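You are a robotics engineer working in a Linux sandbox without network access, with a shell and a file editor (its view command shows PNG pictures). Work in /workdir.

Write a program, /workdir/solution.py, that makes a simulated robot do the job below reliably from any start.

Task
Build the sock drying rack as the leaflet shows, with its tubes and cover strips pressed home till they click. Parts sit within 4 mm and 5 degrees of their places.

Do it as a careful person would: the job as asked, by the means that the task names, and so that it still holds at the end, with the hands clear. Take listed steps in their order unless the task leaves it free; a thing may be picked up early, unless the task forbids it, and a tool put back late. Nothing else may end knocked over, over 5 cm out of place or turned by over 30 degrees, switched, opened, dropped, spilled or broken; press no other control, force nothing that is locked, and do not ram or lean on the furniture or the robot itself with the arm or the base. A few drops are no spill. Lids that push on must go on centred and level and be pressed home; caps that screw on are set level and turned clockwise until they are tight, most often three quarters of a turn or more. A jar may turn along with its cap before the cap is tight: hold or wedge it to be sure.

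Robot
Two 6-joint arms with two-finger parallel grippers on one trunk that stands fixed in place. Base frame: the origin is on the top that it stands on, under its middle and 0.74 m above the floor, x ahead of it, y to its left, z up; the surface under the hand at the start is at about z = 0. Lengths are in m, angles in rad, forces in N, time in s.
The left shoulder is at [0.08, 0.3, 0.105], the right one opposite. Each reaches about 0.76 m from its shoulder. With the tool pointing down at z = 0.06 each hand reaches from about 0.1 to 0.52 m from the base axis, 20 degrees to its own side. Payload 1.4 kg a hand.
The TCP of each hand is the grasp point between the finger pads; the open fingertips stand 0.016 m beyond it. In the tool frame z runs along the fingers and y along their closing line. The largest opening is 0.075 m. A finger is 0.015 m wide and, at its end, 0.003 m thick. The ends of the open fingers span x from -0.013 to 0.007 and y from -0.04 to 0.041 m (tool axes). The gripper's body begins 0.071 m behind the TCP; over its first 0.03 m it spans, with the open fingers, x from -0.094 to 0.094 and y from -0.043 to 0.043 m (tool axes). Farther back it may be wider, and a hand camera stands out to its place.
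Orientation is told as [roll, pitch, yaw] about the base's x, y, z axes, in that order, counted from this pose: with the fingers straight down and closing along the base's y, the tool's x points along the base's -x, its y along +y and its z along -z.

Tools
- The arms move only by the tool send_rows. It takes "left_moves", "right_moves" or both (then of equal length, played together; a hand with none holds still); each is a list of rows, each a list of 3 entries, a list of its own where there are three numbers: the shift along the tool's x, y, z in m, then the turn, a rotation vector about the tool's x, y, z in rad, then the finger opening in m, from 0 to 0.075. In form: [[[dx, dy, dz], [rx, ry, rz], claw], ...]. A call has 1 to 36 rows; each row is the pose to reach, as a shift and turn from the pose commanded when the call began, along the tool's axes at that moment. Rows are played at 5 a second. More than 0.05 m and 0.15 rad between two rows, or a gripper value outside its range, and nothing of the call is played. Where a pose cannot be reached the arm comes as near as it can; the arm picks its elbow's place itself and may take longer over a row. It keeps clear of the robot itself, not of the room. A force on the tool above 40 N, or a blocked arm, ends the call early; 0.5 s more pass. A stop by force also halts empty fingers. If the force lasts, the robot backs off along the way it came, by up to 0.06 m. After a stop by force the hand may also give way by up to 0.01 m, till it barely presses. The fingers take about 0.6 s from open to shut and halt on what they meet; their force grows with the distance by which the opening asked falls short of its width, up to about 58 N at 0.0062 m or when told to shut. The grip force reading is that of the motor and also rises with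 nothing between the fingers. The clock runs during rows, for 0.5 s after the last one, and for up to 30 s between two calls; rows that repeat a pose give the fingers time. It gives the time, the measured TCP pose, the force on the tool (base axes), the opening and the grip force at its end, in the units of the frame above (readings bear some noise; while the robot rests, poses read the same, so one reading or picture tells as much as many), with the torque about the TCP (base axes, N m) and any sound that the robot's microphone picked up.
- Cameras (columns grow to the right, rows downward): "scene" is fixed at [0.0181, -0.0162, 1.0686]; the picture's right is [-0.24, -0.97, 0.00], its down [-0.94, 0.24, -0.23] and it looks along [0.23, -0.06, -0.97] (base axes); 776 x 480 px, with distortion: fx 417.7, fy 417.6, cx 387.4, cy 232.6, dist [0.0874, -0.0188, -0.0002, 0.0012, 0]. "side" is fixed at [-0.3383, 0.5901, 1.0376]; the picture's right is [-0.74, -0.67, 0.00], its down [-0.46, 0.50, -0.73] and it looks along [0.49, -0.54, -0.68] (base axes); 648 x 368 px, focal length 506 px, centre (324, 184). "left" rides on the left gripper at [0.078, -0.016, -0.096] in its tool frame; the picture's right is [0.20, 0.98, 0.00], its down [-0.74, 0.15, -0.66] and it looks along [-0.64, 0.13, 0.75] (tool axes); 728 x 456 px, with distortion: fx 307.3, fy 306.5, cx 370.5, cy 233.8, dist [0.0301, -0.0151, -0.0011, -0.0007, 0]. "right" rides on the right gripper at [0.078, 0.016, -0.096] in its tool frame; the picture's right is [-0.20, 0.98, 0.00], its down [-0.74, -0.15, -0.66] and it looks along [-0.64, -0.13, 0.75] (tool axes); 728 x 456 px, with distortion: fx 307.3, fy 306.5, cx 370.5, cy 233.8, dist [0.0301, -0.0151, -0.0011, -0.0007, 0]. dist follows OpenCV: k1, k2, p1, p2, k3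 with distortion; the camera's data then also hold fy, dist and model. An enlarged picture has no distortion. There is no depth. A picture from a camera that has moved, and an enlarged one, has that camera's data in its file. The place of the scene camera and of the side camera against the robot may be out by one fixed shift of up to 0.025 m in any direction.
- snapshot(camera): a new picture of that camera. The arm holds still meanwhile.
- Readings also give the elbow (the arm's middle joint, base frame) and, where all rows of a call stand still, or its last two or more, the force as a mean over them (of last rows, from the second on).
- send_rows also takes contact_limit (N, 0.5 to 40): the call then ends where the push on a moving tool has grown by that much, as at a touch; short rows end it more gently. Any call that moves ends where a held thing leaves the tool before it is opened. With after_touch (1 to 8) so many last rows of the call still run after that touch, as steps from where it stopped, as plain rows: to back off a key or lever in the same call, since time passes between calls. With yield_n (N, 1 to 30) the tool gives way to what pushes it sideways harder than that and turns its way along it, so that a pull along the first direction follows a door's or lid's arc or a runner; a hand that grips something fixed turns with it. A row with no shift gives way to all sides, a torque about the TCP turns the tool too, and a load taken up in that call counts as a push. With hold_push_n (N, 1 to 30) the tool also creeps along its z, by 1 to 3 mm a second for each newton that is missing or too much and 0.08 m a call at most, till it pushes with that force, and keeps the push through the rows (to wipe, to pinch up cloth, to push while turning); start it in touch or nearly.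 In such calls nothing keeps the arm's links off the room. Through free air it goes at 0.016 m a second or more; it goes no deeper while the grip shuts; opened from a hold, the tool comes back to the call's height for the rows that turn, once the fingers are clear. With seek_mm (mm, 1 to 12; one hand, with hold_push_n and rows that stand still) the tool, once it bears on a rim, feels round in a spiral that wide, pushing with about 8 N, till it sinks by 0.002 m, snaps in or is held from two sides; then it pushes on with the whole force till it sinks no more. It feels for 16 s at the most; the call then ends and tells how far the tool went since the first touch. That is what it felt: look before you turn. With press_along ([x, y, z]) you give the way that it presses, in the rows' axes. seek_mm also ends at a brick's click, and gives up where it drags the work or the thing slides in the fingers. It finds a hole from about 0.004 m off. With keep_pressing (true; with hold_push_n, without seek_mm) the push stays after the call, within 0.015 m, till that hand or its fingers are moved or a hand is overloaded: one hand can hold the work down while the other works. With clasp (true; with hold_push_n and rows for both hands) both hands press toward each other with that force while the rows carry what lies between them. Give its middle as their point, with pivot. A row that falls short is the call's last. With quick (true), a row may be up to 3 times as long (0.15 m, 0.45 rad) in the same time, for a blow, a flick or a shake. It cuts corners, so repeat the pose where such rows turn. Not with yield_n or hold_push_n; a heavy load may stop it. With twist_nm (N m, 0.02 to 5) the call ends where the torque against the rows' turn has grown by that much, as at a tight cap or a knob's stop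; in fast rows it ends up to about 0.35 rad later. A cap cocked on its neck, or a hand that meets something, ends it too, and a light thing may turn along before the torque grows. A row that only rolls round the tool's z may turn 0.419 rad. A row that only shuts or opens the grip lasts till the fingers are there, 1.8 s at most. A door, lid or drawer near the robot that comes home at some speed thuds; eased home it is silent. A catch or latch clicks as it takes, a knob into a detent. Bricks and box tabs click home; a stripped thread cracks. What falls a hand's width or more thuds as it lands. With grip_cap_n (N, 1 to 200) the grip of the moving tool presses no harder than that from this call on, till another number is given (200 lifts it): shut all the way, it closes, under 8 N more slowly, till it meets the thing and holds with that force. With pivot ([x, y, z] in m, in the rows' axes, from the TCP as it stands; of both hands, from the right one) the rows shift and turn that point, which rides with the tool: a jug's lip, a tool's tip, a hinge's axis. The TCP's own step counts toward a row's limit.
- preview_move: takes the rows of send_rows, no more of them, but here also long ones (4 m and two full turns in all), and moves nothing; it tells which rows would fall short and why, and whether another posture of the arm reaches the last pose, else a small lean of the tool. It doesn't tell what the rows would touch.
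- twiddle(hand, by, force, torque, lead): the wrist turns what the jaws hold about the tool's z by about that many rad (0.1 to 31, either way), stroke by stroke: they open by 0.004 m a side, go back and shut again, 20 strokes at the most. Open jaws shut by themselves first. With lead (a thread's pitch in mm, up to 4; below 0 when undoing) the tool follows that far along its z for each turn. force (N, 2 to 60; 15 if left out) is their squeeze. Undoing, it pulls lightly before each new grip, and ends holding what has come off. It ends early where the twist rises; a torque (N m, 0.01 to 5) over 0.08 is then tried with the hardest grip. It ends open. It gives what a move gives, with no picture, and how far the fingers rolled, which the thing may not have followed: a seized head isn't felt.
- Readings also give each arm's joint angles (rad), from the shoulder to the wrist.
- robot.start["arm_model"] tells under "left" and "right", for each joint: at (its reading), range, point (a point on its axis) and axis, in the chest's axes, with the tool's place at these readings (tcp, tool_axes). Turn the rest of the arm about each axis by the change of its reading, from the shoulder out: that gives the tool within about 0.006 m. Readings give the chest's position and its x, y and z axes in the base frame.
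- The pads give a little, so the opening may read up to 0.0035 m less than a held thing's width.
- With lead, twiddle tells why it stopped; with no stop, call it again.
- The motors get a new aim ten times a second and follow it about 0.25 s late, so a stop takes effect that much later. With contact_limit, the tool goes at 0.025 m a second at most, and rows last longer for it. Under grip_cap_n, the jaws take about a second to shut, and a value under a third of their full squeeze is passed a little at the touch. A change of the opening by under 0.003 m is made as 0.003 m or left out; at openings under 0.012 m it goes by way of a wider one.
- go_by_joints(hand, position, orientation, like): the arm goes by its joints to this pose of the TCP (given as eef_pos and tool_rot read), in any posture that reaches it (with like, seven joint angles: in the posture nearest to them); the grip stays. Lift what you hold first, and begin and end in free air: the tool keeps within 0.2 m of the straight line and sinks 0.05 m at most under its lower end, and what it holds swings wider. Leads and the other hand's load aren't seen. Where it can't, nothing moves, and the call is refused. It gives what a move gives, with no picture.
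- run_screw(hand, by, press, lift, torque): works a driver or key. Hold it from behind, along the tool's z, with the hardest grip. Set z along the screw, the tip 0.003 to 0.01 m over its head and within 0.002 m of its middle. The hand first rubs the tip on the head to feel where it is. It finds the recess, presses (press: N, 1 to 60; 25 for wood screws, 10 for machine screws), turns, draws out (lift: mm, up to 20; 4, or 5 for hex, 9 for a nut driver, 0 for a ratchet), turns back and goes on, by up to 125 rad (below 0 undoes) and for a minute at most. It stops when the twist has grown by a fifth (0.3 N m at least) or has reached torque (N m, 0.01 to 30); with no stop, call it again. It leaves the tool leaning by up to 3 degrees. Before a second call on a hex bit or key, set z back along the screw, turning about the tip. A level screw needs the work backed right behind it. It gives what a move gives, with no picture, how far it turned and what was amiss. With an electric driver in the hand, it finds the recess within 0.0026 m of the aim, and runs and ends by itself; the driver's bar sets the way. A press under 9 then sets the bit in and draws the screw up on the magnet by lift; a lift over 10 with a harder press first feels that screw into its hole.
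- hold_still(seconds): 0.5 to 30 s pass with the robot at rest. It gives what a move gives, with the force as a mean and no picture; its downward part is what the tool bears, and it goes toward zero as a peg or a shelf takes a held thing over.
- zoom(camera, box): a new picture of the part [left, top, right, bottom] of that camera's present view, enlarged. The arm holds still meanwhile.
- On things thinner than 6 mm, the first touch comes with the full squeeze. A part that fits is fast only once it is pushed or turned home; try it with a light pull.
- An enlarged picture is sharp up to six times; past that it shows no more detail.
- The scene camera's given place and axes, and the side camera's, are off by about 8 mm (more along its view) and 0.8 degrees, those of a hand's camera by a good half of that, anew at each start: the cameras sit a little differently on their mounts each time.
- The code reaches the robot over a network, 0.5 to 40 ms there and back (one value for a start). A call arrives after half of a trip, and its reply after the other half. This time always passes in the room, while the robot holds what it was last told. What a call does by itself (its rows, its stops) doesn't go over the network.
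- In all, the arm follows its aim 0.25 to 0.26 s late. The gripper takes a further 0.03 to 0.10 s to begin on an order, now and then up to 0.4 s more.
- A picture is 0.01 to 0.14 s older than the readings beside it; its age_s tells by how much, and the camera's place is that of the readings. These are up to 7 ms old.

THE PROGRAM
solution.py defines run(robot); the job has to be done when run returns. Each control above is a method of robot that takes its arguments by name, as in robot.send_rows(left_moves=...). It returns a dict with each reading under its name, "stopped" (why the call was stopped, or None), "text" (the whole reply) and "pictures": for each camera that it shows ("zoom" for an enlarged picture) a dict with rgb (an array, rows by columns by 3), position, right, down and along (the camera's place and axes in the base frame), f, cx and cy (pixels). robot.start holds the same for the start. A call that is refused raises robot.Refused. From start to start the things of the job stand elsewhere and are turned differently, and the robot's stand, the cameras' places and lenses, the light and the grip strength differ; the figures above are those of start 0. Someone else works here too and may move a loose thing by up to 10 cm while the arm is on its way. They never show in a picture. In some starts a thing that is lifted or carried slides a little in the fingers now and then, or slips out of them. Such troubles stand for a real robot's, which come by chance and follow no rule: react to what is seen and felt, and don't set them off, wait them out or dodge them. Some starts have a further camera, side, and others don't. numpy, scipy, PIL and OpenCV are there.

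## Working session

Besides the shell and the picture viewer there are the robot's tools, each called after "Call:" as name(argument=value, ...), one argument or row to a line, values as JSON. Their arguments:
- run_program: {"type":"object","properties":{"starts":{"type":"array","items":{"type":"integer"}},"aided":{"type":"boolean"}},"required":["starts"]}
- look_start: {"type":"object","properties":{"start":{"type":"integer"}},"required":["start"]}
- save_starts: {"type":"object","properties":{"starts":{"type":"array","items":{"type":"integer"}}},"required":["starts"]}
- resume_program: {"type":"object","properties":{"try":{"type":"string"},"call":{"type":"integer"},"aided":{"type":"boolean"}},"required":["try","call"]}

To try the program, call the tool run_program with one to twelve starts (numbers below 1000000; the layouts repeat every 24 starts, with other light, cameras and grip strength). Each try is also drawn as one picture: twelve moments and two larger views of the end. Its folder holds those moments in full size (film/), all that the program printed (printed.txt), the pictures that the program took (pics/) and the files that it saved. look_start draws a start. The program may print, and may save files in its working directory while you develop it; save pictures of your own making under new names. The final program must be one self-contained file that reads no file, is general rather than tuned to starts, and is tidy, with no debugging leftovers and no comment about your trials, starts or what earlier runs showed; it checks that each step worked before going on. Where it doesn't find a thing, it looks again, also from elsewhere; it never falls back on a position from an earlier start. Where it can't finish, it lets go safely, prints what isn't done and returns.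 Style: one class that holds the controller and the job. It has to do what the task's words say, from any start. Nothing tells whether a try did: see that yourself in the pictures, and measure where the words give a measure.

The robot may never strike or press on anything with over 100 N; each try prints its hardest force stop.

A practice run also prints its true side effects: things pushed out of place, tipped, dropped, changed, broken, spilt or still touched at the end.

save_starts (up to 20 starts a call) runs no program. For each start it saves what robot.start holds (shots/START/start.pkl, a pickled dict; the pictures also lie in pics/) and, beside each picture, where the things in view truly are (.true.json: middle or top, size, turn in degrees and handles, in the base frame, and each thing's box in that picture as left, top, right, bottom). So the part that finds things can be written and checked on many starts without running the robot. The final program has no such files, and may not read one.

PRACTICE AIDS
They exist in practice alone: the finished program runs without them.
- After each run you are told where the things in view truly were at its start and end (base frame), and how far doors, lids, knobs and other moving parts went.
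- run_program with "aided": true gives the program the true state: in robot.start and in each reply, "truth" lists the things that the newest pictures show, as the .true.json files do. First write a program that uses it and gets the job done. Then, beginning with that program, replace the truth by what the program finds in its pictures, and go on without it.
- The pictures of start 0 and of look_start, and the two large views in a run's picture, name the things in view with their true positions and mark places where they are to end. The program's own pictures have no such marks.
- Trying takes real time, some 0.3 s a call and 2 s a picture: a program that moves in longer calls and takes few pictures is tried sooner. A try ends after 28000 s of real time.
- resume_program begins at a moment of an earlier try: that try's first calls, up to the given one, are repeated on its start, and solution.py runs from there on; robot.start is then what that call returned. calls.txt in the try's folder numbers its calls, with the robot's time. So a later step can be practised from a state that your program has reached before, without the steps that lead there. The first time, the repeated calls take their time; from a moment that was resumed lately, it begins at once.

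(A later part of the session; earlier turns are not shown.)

Call:
run_program(
  starts=[96,98,99,100,102,104,106,108,109,115,117,118],
  aided=true,
)

```text
start 96: the program ran to its end; ended at 1452 s after 732 calls; force stops 0; side effects: none; picture: runs/020_start96/film.png
truly, at the start (base frame, m): rack base middle [0.306, -0.188, 0.017], turned -178.0 degrees; notched rail middle [0.338, -0.447, 0.024], turned -7.0 degrees; notched rail middle [0.4, -0.47, 0.024], turned 0.0 degrees; drying rod middle [0.132, 0.109, 0.023], turned -103.0 degrees; drying rod middle [0.165, 0.101, 0.023], turned -103.0 degrees; drying rod middle [0.198, 0.094, 0.023], turned -103.0 degrees; drying rod middle [0.231, 0.086, 0.023], turned -103.0 degrees; drying rod middle [0.264, 0.079, 0.023], turned -103.0 degrees; drying rod middle [0.298, 0.071, 0.023], turned -103.0 degrees; upright tube middle [0.476, -0.413, 0.085], turned -95.0 degrees; upright tube middle [0.471, -0.473, 0.085], turned -95.0 degrees; upright tube middle [0.466, -0.533, 0.085], turned -95.0 degrees; upright tube middle [0.461, -0.593, 0.085], turned -95.0 degrees; cover strip middle [0.118, -0.434, 0.005], turned -92.0 degrees; cover strip middle [0.271, -0.458, 0.005], turned 5.0 degrees; small hanger middle [0.447, 0.525, 0.005], turned -90.0 degrees
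truly, at the end (base frame, m): rack base middle [0.306, -0.188, 0.017], turned -178.0 degrees; notched rail middle [0.418, -0.184, 0.174], turned 2.0 degrees; notched rail middle [0.194, -0.192, 0.174], turned -178.0 degrees; drying rod middle [0.302, -0.137, 0.183], turned -178.0 degrees; drying rod middle [0.308, -0.274, 0.183], turned -178.0 degrees; drying rod middle [0.301, -0.103, 0.183], turned -178.0 degrees; drying rod middle [0.306, -0.205, 0.183], turned -178.0 degrees; drying rod middle [0.305, -0.171, 0.183], turned -178.0 degrees; drying rod middle [0.307, -0.239, 0.183], turned -178.0 degrees; upright tube middle [0.191, -0.116, 0.086], turned -12.0 degrees; upright tube middle [0.197, -0.268, 0.086], turned -110.0 degrees; upright tube middle [0.421, -0.259, 0.086], turned -37.0 degrees; upright tube middle [0.415, -0.107, 0.086], turned -14.0 degrees; cover strip middle [0.194, -0.192, 0.194], turned 2.0 degrees; cover strip middle [0.418, -0.184, 0.194], turned -178.0 degrees
out of reach, approached as far as the arm can: row 2 (row 2: joint 4 at its end (1 is at the shoulder); short by 0.005 m and 0.035 rad)
not done: []
real 1906 cpu 152 {'send_rows': (408, 1359), 'snapshotscene': (25, 23), 'zoomscene': (122, 117), 'snapshotleft': (27, 32), 'snapshotright': (74, 69), 'zoomleft': (56, 50), 'zoomright': (19, 22), 'go_by_joints': (1, 1)}

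start 98: the program ran to its end; ended at 410 s after 211 calls; force stops 0; side effects: none; picture: runs/020_start98/film.png
truly, at the start (base frame, m): rack base middle [0.266, 0.066, 0.017], turned -2.0 degrees; notched rail middle [0.35, -0.37, 0.024], turned -177.0 degrees; notched rail middle [0.408, -0.254, 0.024], turned 1.0 degrees; drying rod middle [0.284, 0.321, 0.023], turned -57.0 degrees; drying rod middle [0.313, 0.34, 0.023], turned -57.0 degrees; drying rod middle [0.341, 0.358, 0.023], turned -57.0 degrees; drying rod middle [0.37, 0.377, 0.023], turned -57.0 degrees; drying rod middle [0.398, 0.396, 0.023], turned -57.0 degrees; drying rod middle [0.426, 0.414, 0.023], turned -57.0 degrees; upright tube middle [0.479, -0.212, 0.085], turned -85.0 degrees; upright tube middle [0.484, -0.272, 0.085], turned -85.0 degrees; upright tube middle [0.489, -0.332, 0.085], turned -85.0 degrees; upright tube middle [0.495, -0.392, 0.085], turned -85.0 degrees; cover strip middle [0.08, -0.153, 0.005], turned 49.0 degrees; cover strip middle [0.244, -0.257, 0.005], turned -26.0 degrees; tube holder middle [0.487, -0.302, 0.016], turned -85.0 degrees
truly, at the end (base frame, m): rack base middle [0.266, 0.066, 0.017], turned -2.0 degrees; notched rail middle [0.35, -0.37, 0.024], turned -177.0 degrees; notched rail middle [0.408, -0.254, 0.024], turned 1.0 degrees; drying rod middle [0.284, 0.321, 0.023], turned -57.0 degrees; drying rod middle [0.313, 0.34, 0.023], turned -57.0 degrees; drying rod middle [0.341, 0.358, 0.023], turned -57.0 degrees; drying rod middle [0.37, 0.377, 0.023], turned -57.0 degrees; drying rod middle [0.398, 0.396, 0.023], turned -57.0 degrees; drying rod middle [0.426, 0.414, 0.023], turned -57.0 degrees; upright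 tube middle [0.479, -0.212, 0.085], turned -85.0 degrees; upright tube middle [0.484, -0.272, 0.085], turned -85.0 degrees; upright tube middle [0.489, -0.332, 0.085], turned -85.0 degrees; upright tube middle [0.495, -0.392, 0.085], turned -85.0 degrees; cover strip middle [0.08, -0.153, 0.005], turned 49.0 degrees; cover strip middle [0.244, -0.257, 0.005], turned -26.0 degrees; tube holder middle [0.487, -0.302, 0.016], turned -85.0 degrees
a tube is nowhere to be seen
a tube is nowhere to be seen
a tube is nowhere to be seen
a tube is nowhere to be seen
a tube is nowhere to be seen
not done: ['tube', 'tube', 'tube', 'tube', 'rail', 'rail', 'rod', 'rod', 'rod', 'rod', 'rod', 'rod', 'strip', 'strip']
real 586 cpu 169 {'send_rows': (65, 159), 'snapshotscene': (23, 17), 'zoomscene': (113, 144), 'snapshotleft': (5, 4), 'snapshotright': (5, 4)}

start 99: the program ran to its end; ended at 1496 s after 805 calls; force stops 0; side effects: none; picture: runs/020_start99/film.png
truly, at the start (base frame, m): rack base middle [0.25, -0.168, 0.017], turned -78.0 degrees; notched rail middle [0.349, -0.5, 0.024], turned 4.0 degrees; notched rail middle [0.4, -0.47, 0.024], turned 0.0 degrees; drying rod middle [0.255, 0.163, 0.023], turned -81.0 degrees; drying rod middle [0.289, 0.168, 0.023], turned -81.0 degrees; drying rod middle [0.322, 0.174, 0.023], turned -81.0 degrees; drying rod middle [0.356, 0.179, 0.023], turned -81.0 degrees; drying rod middle [0.389, 0.185, 0.023], turned -81.0 degrees; drying rod middle [0.423, 0.19, 0.023], turned -81.0 degrees; upright tube middle [0.487, -0.368, 0.085], turned -97.0 degrees; upright tube middle [0.484, -0.427, 0.085], turned -93.0 degrees; upright tube middle [0.482, -0.487, 0.085], turned -93.0 degrees; upright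 tube middle [0.479, -0.547, 0.085], turned -93.0 degrees; cover strip middle [0.145, -0.523, 0.005], turned -56.0 degrees; cover strip middle [0.291, -0.45, 0.005], turned 4.0 degrees; rod rest middle [0.34, 0.177, 0.013], turned -81.0 degrees
truly, at the end (base frame, m): rack base middle [0.25, -0.169, 0.017], turned -78.0 degrees; notched rail middle [0.272, -0.279, 0.174], turned 102.0 degrees; notched rail middle [0.226, -0.059, 0.174], turned 102.0 degrees; drying rod middle [0.299, -0.157, 0.183], turned -78.0 degrees; drying rod middle [0.332, -0.15, 0.183], turned -78.0 degrees; drying rod middle [0.266, -0.165, 0.183], turned -78.0 degrees; drying rod middle [0.199, -0.178, 0.183], turned -78.0 degrees; drying rod middle [0.233, -0.172, 0.183], turned -78.0 degrees; drying rod middle [0.167, -0.187, 0.183], turned -78.0 degrees; upright tube middle [0.198, -0.294, 0.086], turned -81.0 degrees; upright tube middle [0.301, -0.044, 0.086], turned -105.0 degrees; upright tube middle [0.347, -0.263, 0.086], turned -34.0 degrees; upright tube middle [0.152, -0.074, 0.086], turned -85.0 degrees; cover strip middle [0.226, -0.059, 0.194], turned 102.0 degrees; cover strip middle [0.272, -0.279, 0.194], turned 102.0 degrees
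not done: []
real 1902 cpu 169 {'send_rows': (434, 1326), 'snapshotscene': (59, 53), 'zoomscene': (160, 145), 'snapshotleft': (23, 18), 'snapshotright': (69, 62), 'zoomleft': (51, 45), 'zoomright': (9, 7)}

start 100: the program ran to its end; ended at 1408 s after 693 calls; force stops 0; side effects: none; picture: runs/020_start100/film.png
truly, at the start (base frame, m): rack base middle [0.364, 0.123, 0.017], turned 105.0 degrees; notched rail middle [0.344, -0.215, 0.024], turned 1.0 degrees; notched rail middle [0.398, -0.179, 0.024], turned -3.0 degrees; drying rod middle [0.154, 0.486, 0.023], turned -102.0 degrees; drying rod middle [0.187, 0.48, 0.023], turned -102.0 degrees; drying rod middle [0.221, 0.473, 0.023], turned -102.0 degrees; drying rod middle [0.254, 0.466, 0.023], turned -102.0 degrees; drying rod middle [0.287, 0.459, 0.023], turned -102.0 degrees; drying rod middle [0.321, 0.452, 0.023], turned -102.0 degrees; upright tube middle [0.479, -0.121, 0.085], turned -85.0 degrees; upright tube middle [0.484, -0.181, 0.085], turned -85.0 degrees; upright tube middle [0.489, -0.241, 0.085], turned -85.0 degrees; upright tube middle [0.494, -0.301, 0.085], turned -85.0 degrees; cover strip middle [0.078, -0.041, 0.005], turned -179.0 degrees; cover strip middle [0.239, -0.246, 0.005], turned 168.0 degrees; rod rest middle [0.238, 0.469, 0.013], turned -102.0 degrees
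truly, at the end (base frame, m): rack base middle [0.364, 0.122, 0.017], turned 104.0 degrees; notched rail middle [0.335, 0.231, 0.174], turned 104.0 degrees; notched rail middle [0.392, 0.013, 0.174], turned -76.0 degrees; drying rod middle [0.281, 0.1, 0.183], turned 105.0 degrees; drying rod middle [0.413, 0.135, 0.183], turned 105.0 degrees; drying rod middle [0.347, 0.117, 0.183], turned 105.0 degrees; drying rod middle [0.38, 0.126, 0.183], turned 105.0 degrees; drying rod middle [0.314, 0.109, 0.183], turned 105.0 degrees; drying rod middle [0.446, 0.142, 0.183], turned 105.0 degrees; upright tube middle [0.409, 0.25, 0.086], turned 20.0 degrees; upright tube middle [0.465, 0.033, 0.086], turned -87.0 degrees; upright tube middle [0.262, 0.212, 0.086], turned 44.0 degrees; upright tube middle [0.318, -0.005, 0.086], turned 8.0 degrees; cover strip middle [0.335, 0.231, 0.194], turned -76.0 degrees; cover strip middle [0.392, 0.013, 0.194], turned 105.0 degrees
not done: []
real 1822 cpu 148 {'send_rows': (393, 1354), 'snapshotscene': (18, 15), 'zoomscene': (112, 94), 'snapshotleft': (61, 54), 'snapshotright': (37, 29), 'zoomleft': (27, 17), 'zoomright': (45, 39)}

start 102: the program ran to its end; ended at 1438 s after 708 calls; force stops 0; side effects: none; picture: runs/020_start102/film.png
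truly, at the start (base frame, m): rack base middle [0.343, -0.128, 0.017], turned -84.0 degrees; notched rail middle [0.307, -0.474, 0.024], turned 154.0 degrees; notched rail middle [0.401, -0.427, 0.024], turned 2.0 degrees; drying rod middle [0.272, 0.22, 0.023], turned -87.0 degrees; drying rod middle [0.306, 0.222, 0.023], turned -87.0 degrees; drying rod middle [0.34, 0.223, 0.023], turned -87.0 degrees; drying rod middle [0.374, 0.225, 0.023], turned -87.0 degrees; drying rod middle [0.408, 0.227, 0.023], turned -87.0 degrees; drying rod middle [0.442, 0.229, 0.023], turned -87.0 degrees; upright tube middle [0.484, -0.369, 0.085], turned -94.0 degrees; upright tube middle [0.479, -0.429, 0.085], turned -94.0 degrees; upright tube middle [0.474, -0.489, 0.085], turned -94.0 degrees; upright tube middle [0.47, -0.548, 0.085], turned -94.0 degrees; cover strip middle [0.21, -0.42, 0.005], turned 0.0 degrees; cover strip middle [0.141, -0.274, 0.005], turned 176.0 degrees; rod rest middle [0.358, 0.224, 0.013], turned -87.0 degrees
truly, at the end (base frame, m): rack base middle [0.342, -0.128, 0.017], turned -84.0 degrees; notched rail middle [0.33, -0.017, 0.174], turned -84.0 degrees; notched rail middle [0.354, -0.239, 0.174], turned 96.0 degrees; drying rod middle [0.392, -0.124, 0.183], turned -84.0 degrees; drying rod middle [0.426, -0.118, 0.183], turned -84.0 degrees; drying rod middle [0.291, -0.135, 0.183], turned -84.0 degrees; drying rod middle [0.324, -0.129, 0.183], turned -84.0 degrees; drying rod middle [0.359, -0.128, 0.183], turned -84.0 degrees; drying rod middle [0.258, -0.139, 0.183], turned -84.0 degrees; upright tube middle [0.279, -0.247, 0.086], turned -110.0 degrees; upright tube middle [0.43, -0.231, 0.086], turned -148.0 degrees; upright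 tube middle [0.406, -0.008, 0.086], turned -2.0 degrees; upright tube middle [0.255, -0.025, 0.086], turned 6.0 degrees; cover strip middle [0.354, -0.239, 0.194], turned 96.0 degrees; cover strip middle [0.33, -0.017, 0.194], turned -84.0 degrees
not done: []
real 1869 cpu 155 {'send_rows': (412, 1373), 'snapshotscene': (19, 17), 'zoomscene': (113, 106), 'snapshotleft': (35, 42), 'snapshotright': (63, 54), 'zoomleft': (46, 37), 'zoomright': (20, 22)}

start 104: the program ran to its end; ended at 1606 s after 805 calls; force stops 0; side effects: none; picture: runs/020_start104/film.png
truly, at the start (base frame, m): rack base middle [0.32, 0.128, 0.017], turned -88.0 degrees; notched rail middle [0.337, -0.199, 0.024], turned -1.0 degrees; notched rail middle [0.383, -0.212, 0.024], turned 1.0 degrees; drying rod middle [0.186, 0.495, 0.023], turned -112.0 degrees; drying rod middle [0.217, 0.482, 0.023], turned -112.0 degrees; drying rod middle [0.249, 0.469, 0.023], turned -112.0 degrees; drying rod middle [0.28, 0.457, 0.023], turned -112.0 degrees; drying rod middle [0.312, 0.444, 0.023], turned -112.0 degrees; drying rod middle [0.343, 0.431, 0.023], turned -112.0 degrees; upright tube middle [0.493, -0.108, 0.085], turned -89.0 degrees; upright tube middle [0.494, -0.168, 0.085], turned -89.0 degrees; upright tube middle [0.495, -0.229, 0.085], turned -100.0 degrees; upright tube middle [0.495, -0.288, 0.085], turned -89.0 degrees; cover strip middle [0.086, -0.034, 0.005], turned -172.0 degrees; cover strip middle [0.282, -0.154, 0.005], turned 1.0 degrees; tube holder middle [0.494, -0.198, 0.016], turned -89.0 degrees
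truly, at the end (base frame, m): rack base middle [0.32, 0.128, 0.017], turned -88.0 degrees; notched rail middle [0.317, 0.241, 0.174], turned 92.0 degrees; notched rail middle [0.324, 0.016, 0.174], turned -88.0 degrees; drying rod middle [0.235, 0.125, 0.183], turned 92.0 degrees; drying rod middle [0.27, 0.126, 0.183], turned 92.0 degrees; drying rod middle [0.406, 0.133, 0.183], turned 92.0 degrees; drying rod middle [0.371, 0.129, 0.183], turned -88.0 degrees; drying rod middle [0.303, 0.127, 0.183], turned 92.0 degrees; drying rod middle [0.338, 0.129, 0.183], turned 92.0 degrees; upright tube middle [0.393, 0.242, 0.086], turned -15.0 degrees; upright tube middle [0.241, 0.238, 0.086], turned 44.0 degrees; upright tube middle [0.248, 0.014, 0.086], turned 9.0 degrees; upright tube middle [0.4, 0.018, 0.086], turned 171.0 degrees; cover strip middle [0.317, 0.241, 0.194], turned -88.0 degrees; cover strip middle [0.324, 0.016, 0.194], turned -88.0 degrees
the rod does not go in
not done: []
real 2101 cpu 171 {'send_rows': (436, 1563), 'snapshotscene': (20, 19), 'zoomscene': (136, 118), 'snapshotleft': (87, 75), 'snapshotright': (33, 27), 'zoomleft': (22, 17), 'zoomright': (71, 59)}

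start 106: the program ran to its end; ended at 1413 s after 719 calls; force stops 0; side effects: none; picture: runs/020_start106/film.png
truly, at the start (base frame, m): rack base middle [0.243, -0.343, 0.017], turned -91.0 degrees; notched rail middle [0.055, -0.646, 0.024], turned -8.0 degrees; notched rail middle [0.276, -0.751, 0.024], turned -177.0 degrees; drying rod middle [0.221, 0.005, 0.023], turned -95.0 degrees; drying rod middle [0.254, 0.002, 0.023], turned -95.0 degrees; drying rod middle [0.288, -0.001, 0.023], turned -95.0 degrees; drying rod middle [0.322, -0.004, 0.023], turned -95.0 degrees; drying rod middle [0.356, -0.007, 0.023], turned -95.0 degrees; drying rod middle [0.39, -0.01, 0.023], turned -95.0 degrees; upright tube middle [0.408, -0.585, 0.085], turned -67.0 degrees; upright tube middle [0.431, -0.64, 0.085], turned -67.0 degrees; upright tube middle [0.455, -0.695, 0.085], turned -67.0 degrees; upright tube middle [0.478, -0.751, 0.085], turned -67.0 degrees; cover strip middle [0.123, -0.619, 0.005], turned -7.0 degrees; cover strip middle [0.223, -0.615, 0.005], turned 5.0 degrees; small hanger middle [0.397, 0.375, 0.005], turned -90.0 degrees
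truly, at the end (base frame, m): rack base middle [0.24, -0.341, 0.017], turned -92.0 degrees; notched rail middle [0.235, -0.453, 0.174], turned 88.0 degrees; notched rail middle [0.245, -0.229, 0.174], turned -92.0 degrees; drying rod middle [0.189, -0.341, 0.183], turned 88.0 degrees; drying rod middle [0.291, -0.344, 0.183], turned -92.0 degrees; drying rod middle [0.155, -0.338, 0.183], turned 88.0 degrees; drying rod middle [0.257, -0.342, 0.183], turned 87.0 degrees; drying rod middle [0.224, -0.341, 0.183], turned 88.0 degrees; drying rod middle [0.325, -0.345, 0.183], turned 87.0 degrees; upright tube middle [0.169, -0.226, 0.086], turned 39.0 degrees; upright tube middle [0.16, -0.45, 0.086], turned -20.0 degrees; upright tube middle [0.32, -0.232, 0.086], turned -105.0 degrees; upright tube middle [0.312, -0.455, 0.086], turned -20.0 degrees; cover strip middle [0.245, -0.229, 0.194], turned 88.0 degrees; cover strip middle [0.235, -0.453, 0.194], turned 88.0 degrees
not done: []
real 1852 cpu 140 {'send_rows': (409, 1385), 'snapshotscene': (18, 16), 'zoomscene': (115, 96), 'snapshotleft': (6, 5), 'snapshotright': (96, 83), 'zoomleft': (75, 62)}

start 108: the program ran to its end; ended at 1392 s after 703 calls; force stops 0; side effects: none; picture: runs/020_start108/film.png
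truly, at the start (base frame, m): rack base middle [0.316, -0.335, 0.017], turned -88.0 degrees; notched rail middle [0.256, -0.635, 0.024], turned 180.0 degrees; notched rail middle [0.33, -0.661, 0.024], turned -9.0 degrees; drying rod middle [0.209, -0.033, 0.023], turned -74.0 degrees; drying rod middle [0.241, -0.024, 0.023], turned -74.0 degrees; drying rod middle [0.274, -0.014, 0.023], turned -74.0 degrees; drying rod middle [0.307, -0.005, 0.023], turned -74.0 degrees; drying rod middle [0.339, 0.005, 0.023], turned -74.0 degrees; drying rod middle [0.372, 0.014, 0.023], turned -74.0 degrees; upright tube middle [0.433, -0.559, 0.085], turned -95.0 degrees; upright tube middle [0.428, -0.619, 0.085], turned -95.0 degrees; upright tube middle [0.423, -0.679, 0.085], turned -95.0 degrees; upright tube middle [0.417, -0.738, 0.085], turned -95.0 degrees; cover strip middle [0.179, -0.608, 0.005], turned 161.0 degrees; cover strip middle [0.031, -0.512, 0.005], turned -14.0 degrees; small hanger middle [0.397, 0.375, 0.005], turned -90.0 degrees
truly, at the end (base frame, m): rack base middle [0.315, -0.335, 0.017], turned -88.0 degrees; notched rail middle [0.319, -0.447, 0.174], turned -88.0 degrees; notched rail middle [0.311, -0.223, 0.174], turned 92.0 degrees; drying rod middle [0.4, -0.333, 0.183], turned 92.0 degrees; drying rod middle [0.265, -0.337, 0.183], turned -88.0 degrees; drying rod middle [0.23, -0.339, 0.183], turned 92.0 degrees; drying rod middle [0.299, -0.336, 0.183], turned 92.0 degrees; drying rod middle [0.367, -0.333, 0.183], turned -88.0 degrees; drying rod middle [0.333, -0.335, 0.183], turned -88.0 degrees; upright tube middle [0.388, -0.221, 0.086], turned -40.0 degrees; upright tube middle [0.236, -0.225, 0.086], turned -78.0 degrees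; upright tube middle [0.243, -0.449, 0.086], turned -172.0 degrees; upright tube middle [0.395, -0.444, 0.086], turned -111.0 degrees; cover strip middle [0.311, -0.223, 0.194], turned -88.0 degrees; cover strip middle [0.319, -0.447, 0.194], turned 92.0 degrees
not done: []
real 1786 cpu 137 {'send_rows': (406, 1320), 'snapshotscene': (18, 17), 'zoomscene': (111, 98), 'snapshotleft': (5, 5), 'snapshotright': (92, 79), 'zoomleft': (71, 63)}

start 109: the program ran to its end; ended at 575 s after 307 calls; force stops 0; side effects: none; picture: runs/020_start109/film.png
truly, at the start (base frame, m): rack base middle [0.309, 0.238, 0.017], turned 6.0 degrees; notched rail middle [0.326, -0.129, 0.024], turned 1.0 degrees; notched rail middle [0.112, -0.01, 0.024], turned -173.0 degrees; drying rod middle [0.257, 0.573, 0.023], turned -106.0 degrees; drying rod middle [0.29, 0.564, 0.023], turned -106.0 degrees; drying rod middle [0.323, 0.554, 0.023], turned -106.0 degrees; drying rod middle [0.356, 0.545, 0.023], turned -106.0 degrees; drying rod middle [0.388, 0.536, 0.023], turned -106.0 degrees; drying rod middle [0.421, 0.527, 0.023], turned -106.0 degrees; upright tube middle [0.467, 0.033, 0.085], turned -89.0 degrees; upright tube middle [0.468, -0.027, 0.085], turned -89.0 degrees; upright tube middle [0.469, -0.087, 0.085], turned -89.0 degrees; upright tube middle [0.471, -0.147, 0.085], turned -89.0 degrees; cover strip middle [0.193, -0.076, 0.005], turned -8.0 degrees; cover strip middle [0.626, -0.063, 0.005], turned -177.0 degrees; rod rest middle [0.34, 0.55, 0.013], turned -106.0 degrees
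truly, at the end (base frame, m): rack base middle [0.309, 0.238, 0.017], turned 6.0 degrees; notched rail middle [0.326, -0.129, 0.024], turned 1.0 degrees; notched rail middle [0.112, -0.01, 0.024], turned -173.0 degrees; drying rod middle [0.257, 0.573, 0.023], turned -106.0 degrees; drying rod middle [0.29, 0.564, 0.023], turned -106.0 degrees; drying rod middle [0.323, 0.554, 0.023], turned -106.0 degrees; drying rod middle [0.356, 0.545, 0.023], turned -106.0 degrees; drying rod middle [0.388, 0.536, 0.023], turned -106.0 degrees; drying rod middle [0.421, 0.527, 0.023], turned -106.0 degrees; upright tube middle [0.429, 0.175, 0.086], turned -174.0 degrees; upright tube middle [0.413, 0.326, 0.086], turned -120.0 degrees; upright tube middle [0.206, 0.151, 0.086], turned -56.0 degrees; upright tube middle [0.471, -0.147, 0.085], turned -89.0 degrees; cover strip middle [0.193, -0.076, 0.005], turned -8.0 degrees; cover strip middle [0.626, -0.063, 0.005], turned -177.0 degrees; leaflet middle [0.639, 0.294, 0.133], turned -87.0 degrees
a tube is nowhere to be seen
a tube is nowhere to be seen
a tube is nowhere to be seen
a tube is nowhere to be seen
a tube is nowhere to be seen
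not done: ['tube', 'rail', 'rail', 'rod', 'rod', 'rod', 'rod', 'rod', 'rod', 'strip', 'strip']
real 695 cpu 95 {'send_rows': (144, 377), 'snapshotscene': (24, 21), 'zoomscene': (102, 110), 'snapshotleft': (15, 12), 'snapshotright': (10, 8), 'zoomright': (8, 5), 'zoomleft': (4, 2)}

start 115: the program ran to its end; ended at 1426 s after 715 calls; force stops 0; side effects: none; picture: runs/020_start115/film.png
truly, at the start (base frame, m): rack base middle [0.319, -0.243, 0.017], turned 179.0 degrees; notched rail middle [0.32, -0.477, 0.024], turned 160.0 degrees; notched rail middle [0.4, -0.57, 0.024], turned 0.0 degrees; drying rod middle [0.161, 0.048, 0.023], turned -66.0 degrees; drying rod middle [0.192, 0.062, 0.023], turned -66.0 degrees; drying rod middle [0.223, 0.076, 0.023], turned -66.0 degrees; drying rod middle [0.254, 0.089, 0.023], turned -66.0 degrees; drying rod middle [0.285, 0.103, 0.023], turned -66.0 degrees; drying rod middle [0.316, 0.117, 0.023], turned -66.0 degrees; upright tube middle [0.468, -0.471, 0.085], turned -84.0 degrees; upright tube middle [0.475, -0.53, 0.085], turned -84.0 degrees; upright tube middle [0.481, -0.59, 0.085], turned -84.0 degrees; upright tube middle [0.488, -0.65, 0.085], turned -84.0 degrees; cover strip middle [0.203, -0.485, 0.005], turned -16.0 degrees; cover strip middle [0.109, -0.493, 0.005], turned 169.0 degrees; small hanger middle [0.447, 0.425, 0.005], turned -90.0 degrees
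truly, at the end (base frame, m): rack base middle [0.319, -0.243, 0.017], turned 179.0 degrees; notched rail middle [0.43, -0.246, 0.174], turned -1.0 degrees; notched rail middle [0.207, -0.241, 0.174], turned 179.0 degrees; drying rod middle [0.317, -0.329, 0.183], turned 179.0 degrees; drying rod middle [0.322, -0.193, 0.183], turned 179.0 degrees; drying rod middle [0.319, -0.227, 0.183], turned 179.0 degrees; drying rod middle [0.323, -0.159, 0.183], turned 179.0 degrees; drying rod middle [0.319, -0.294, 0.183], turned -1.0 degrees; drying rod middle [0.321, -0.261, 0.183], turned 179.0 degrees; upright tube middle [0.429, -0.322, 0.086], turned -64.0 degrees; upright tube middle [0.205, -0.317, 0.086], turned -89.0 degrees; upright tube middle [0.432, -0.17, 0.086], turned -121.0 degrees; upright tube middle [0.208, -0.165, 0.086], turned -47.0 degrees; cover strip middle [0.43, -0.246, 0.194], turned -1.0 degrees; cover strip middle [0.207, -0.241, 0.194], turned -1.0 degrees
not done: []
real 1916 cpu 157 {'send_rows': (408, 1397), 'snapshotscene': (19, 17), 'zoomscene': (114, 107), 'snapshotleft': (20, 23), 'snapshotright': (80, 71), 'zoomleft': (61, 50), 'zoomright': (13, 15)}

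start 117: the program ran to its end; ended at 1486 s after 794 calls; force stops 0; side effects: none; picture: runs/020_start117/film.png
truly, at the start (base frame, m): rack base middle [0.353, 0.172, 0.017], turned 2.0 degrees; notched rail middle [0.565, -0.106, 0.024], turned -11.0 degrees; notched rail middle [0.325, -0.118, 0.024], turned -1.0 degrees; drying rod middle [0.241, 0.59, 0.023], turned -115.0 degrees; drying rod middle [0.272, 0.575, 0.023], turned -115.0 degrees; drying rod middle [0.303, 0.561, 0.023], turned -115.0 degrees; drying rod middle [0.333, 0.547, 0.023], turned -115.0 degrees; drying rod middle [0.364, 0.532, 0.023], turned -115.0 degrees; drying rod middle [0.395, 0.518, 0.023], turned -115.0 degrees; upright tube middle [0.412, -0.006, 0.085], turned -90.0 degrees; upright tube middle [0.412, -0.066, 0.085], turned -90.0 degrees; upright tube middle [0.412, -0.126, 0.085], turned -90.0 degrees; upright tube middle [0.413, -0.186, 0.085], turned -90.0 degrees; cover strip middle [0.088, 0.002, 0.005], turned 179.0 degrees; cover strip middle [0.27, -0.109, 0.005], turned 2.0 degrees; tube holder middle [0.412, -0.096, 0.016], turned -90.0 degrees
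truly, at the end (base frame, m): rack base middle [0.352, 0.171, 0.017], turned 3.0 degrees; notched rail middle [0.24, 0.167, 0.174], turned 3.0 degrees; notched rail middle [0.464, 0.176, 0.174], turned 3.0 degrees; drying rod middle [0.348, 0.222, 0.183], turned -178.0 degrees; drying rod middle [0.354, 0.087, 0.183], turned -178.0 degrees; drying rod middle [0.353, 0.12, 0.183], turned -178.0 degrees; drying rod middle [0.347, 0.256, 0.183], turned -178.0 degrees; drying rod middle [0.351, 0.154, 0.183], turned -178.0 degrees; drying rod middle [0.349, 0.188, 0.183], turned -178.0 degrees; upright tube middle [0.237, 0.242, 0.086], turned -63.0 degrees; upright tube middle [0.468, 0.101, 0.086], turned -165.0 degrees; upright tube middle [0.461, 0.252, 0.086], turned -81.0 degrees; upright tube middle [0.244, 0.09, 0.086], turned -59.0 degrees; cover strip middle [0.24, 0.167, 0.194], turned -177.0 degrees; cover strip middle [0.464, 0.176, 0.194], turned 3.0 degrees
not done: []
real 2009 cpu 171 {'send_rows': (428, 1429), 'snapshotscene': (46, 46), 'zoomscene': (144, 141), 'snapshotleft': (84, 77), 'snapshotright': (17, 15), 'zoomleft': (10, 9), 'zoomright': (65, 56)}

start 118: the program ran to its end; ended at 1455 s after 737 calls; force stops 0; side effects: none; picture: runs/020_start118/film.png
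truly, at the start (base frame, m): rack base middle [0.314, 0.128, 0.017], turned -89.0 degrees; notched rail middle [0.297, -0.147, 0.024], turned -13.0 degrees; notched rail middle [0.391, -0.14, 0.024], turned 3.0 degrees; drying rod middle [0.23, 0.482, 0.023], turned -102.0 degrees; drying rod middle [0.263, 0.475, 0.023], turned -102.0 degrees; drying rod middle [0.297, 0.468, 0.023], turned -102.0 degrees; drying rod middle [0.33, 0.461, 0.023], turned -102.0 degrees; drying rod middle [0.363, 0.455, 0.023], turned -102.0 degrees; drying rod middle [0.397, 0.448, 0.023], turned -102.0 degrees; upright tube middle [0.49, -0.013, 0.085], turned -94.0 degrees; upright tube middle [0.486, -0.073, 0.085], turned -94.0 degrees; upright tube middle [0.481, -0.133, 0.085], turned -94.0 degrees; upright tube middle [0.477, -0.193, 0.085], turned -94.0 degrees; cover strip middle [0.046, -0.104, 0.005], turned 71.0 degrees; cover strip middle [0.326, -0.359, 0.005], turned -103.0 degrees; rod rest middle [0.314, 0.465, 0.013], turned -102.0 degrees
truly, at the end (base frame, m): rack base middle [0.314, 0.128, 0.017], turned -89.0 degrees; notched rail middle [0.311, 0.24, 0.174], turned 91.0 degrees; notched rail middle [0.316, 0.016, 0.174], turned -89.0 degrees; drying rod middle [0.399, 0.132, 0.183], turned -89.0 degrees; drying rod middle [0.228, 0.127, 0.183], turned 91.0 degrees; drying rod middle [0.331, 0.13, 0.183], turned 91.0 degrees; drying rod middle [0.297, 0.128, 0.183], turned 91.0 degrees; drying rod middle [0.365, 0.13, 0.183], turned 91.0 degrees; drying rod middle [0.263, 0.126, 0.183], turned 91.0 degrees; upright tube middle [0.235, 0.238, 0.086], turned -14.0 degrees; upright tube middle [0.387, 0.242, 0.086], turned -148.0 degrees; upright tube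 middle [0.241, 0.014, 0.086], turned -55.0 degrees; upright tube middle [0.392, 0.018, 0.086], turned -100.0 degrees; cover strip middle [0.311, 0.24, 0.194], turned -89.0 degrees; cover strip middle [0.316, 0.016, 0.194], turned -89.0 degrees
not done: []
real 1955 cpu 153 {'send_rows': (416, 1466), 'snapshotscene': (18, 15), 'zoomscene': (119, 97), 'snapshotleft': (76, 66), 'snapshotright': (29, 23), 'zoomleft': (20, 13), 'zoomright': (59, 48)}
```

```bash
cd /workdir && ls && wc -l src/*.py
```

```text
__pycache__
brief.sh
e1.py
exp
lay.py
lib.py
mk.sh
mock.py
mont.py
old
pics
reach.py
resume.sh
runs
seg.sh
shots
show.py
solution.py
src
start0
sub.py
t1.py
t10.py
t11.py
t12.py
t13.py
t2.py
t20.py
t21.py
t22.py
t23.py
t24.py
t25.py
t3.py
t4.py
t5.py
t6.py
t7.py
t8.py
t9.py
tile.py
v
   88 src/dev.py
   16 src/draw.py
  176 src/kin.py
  636 src/main.py
  293 src/plan.py
  283 src/shapes.py
  315 src/vision.py
 1807 total
```

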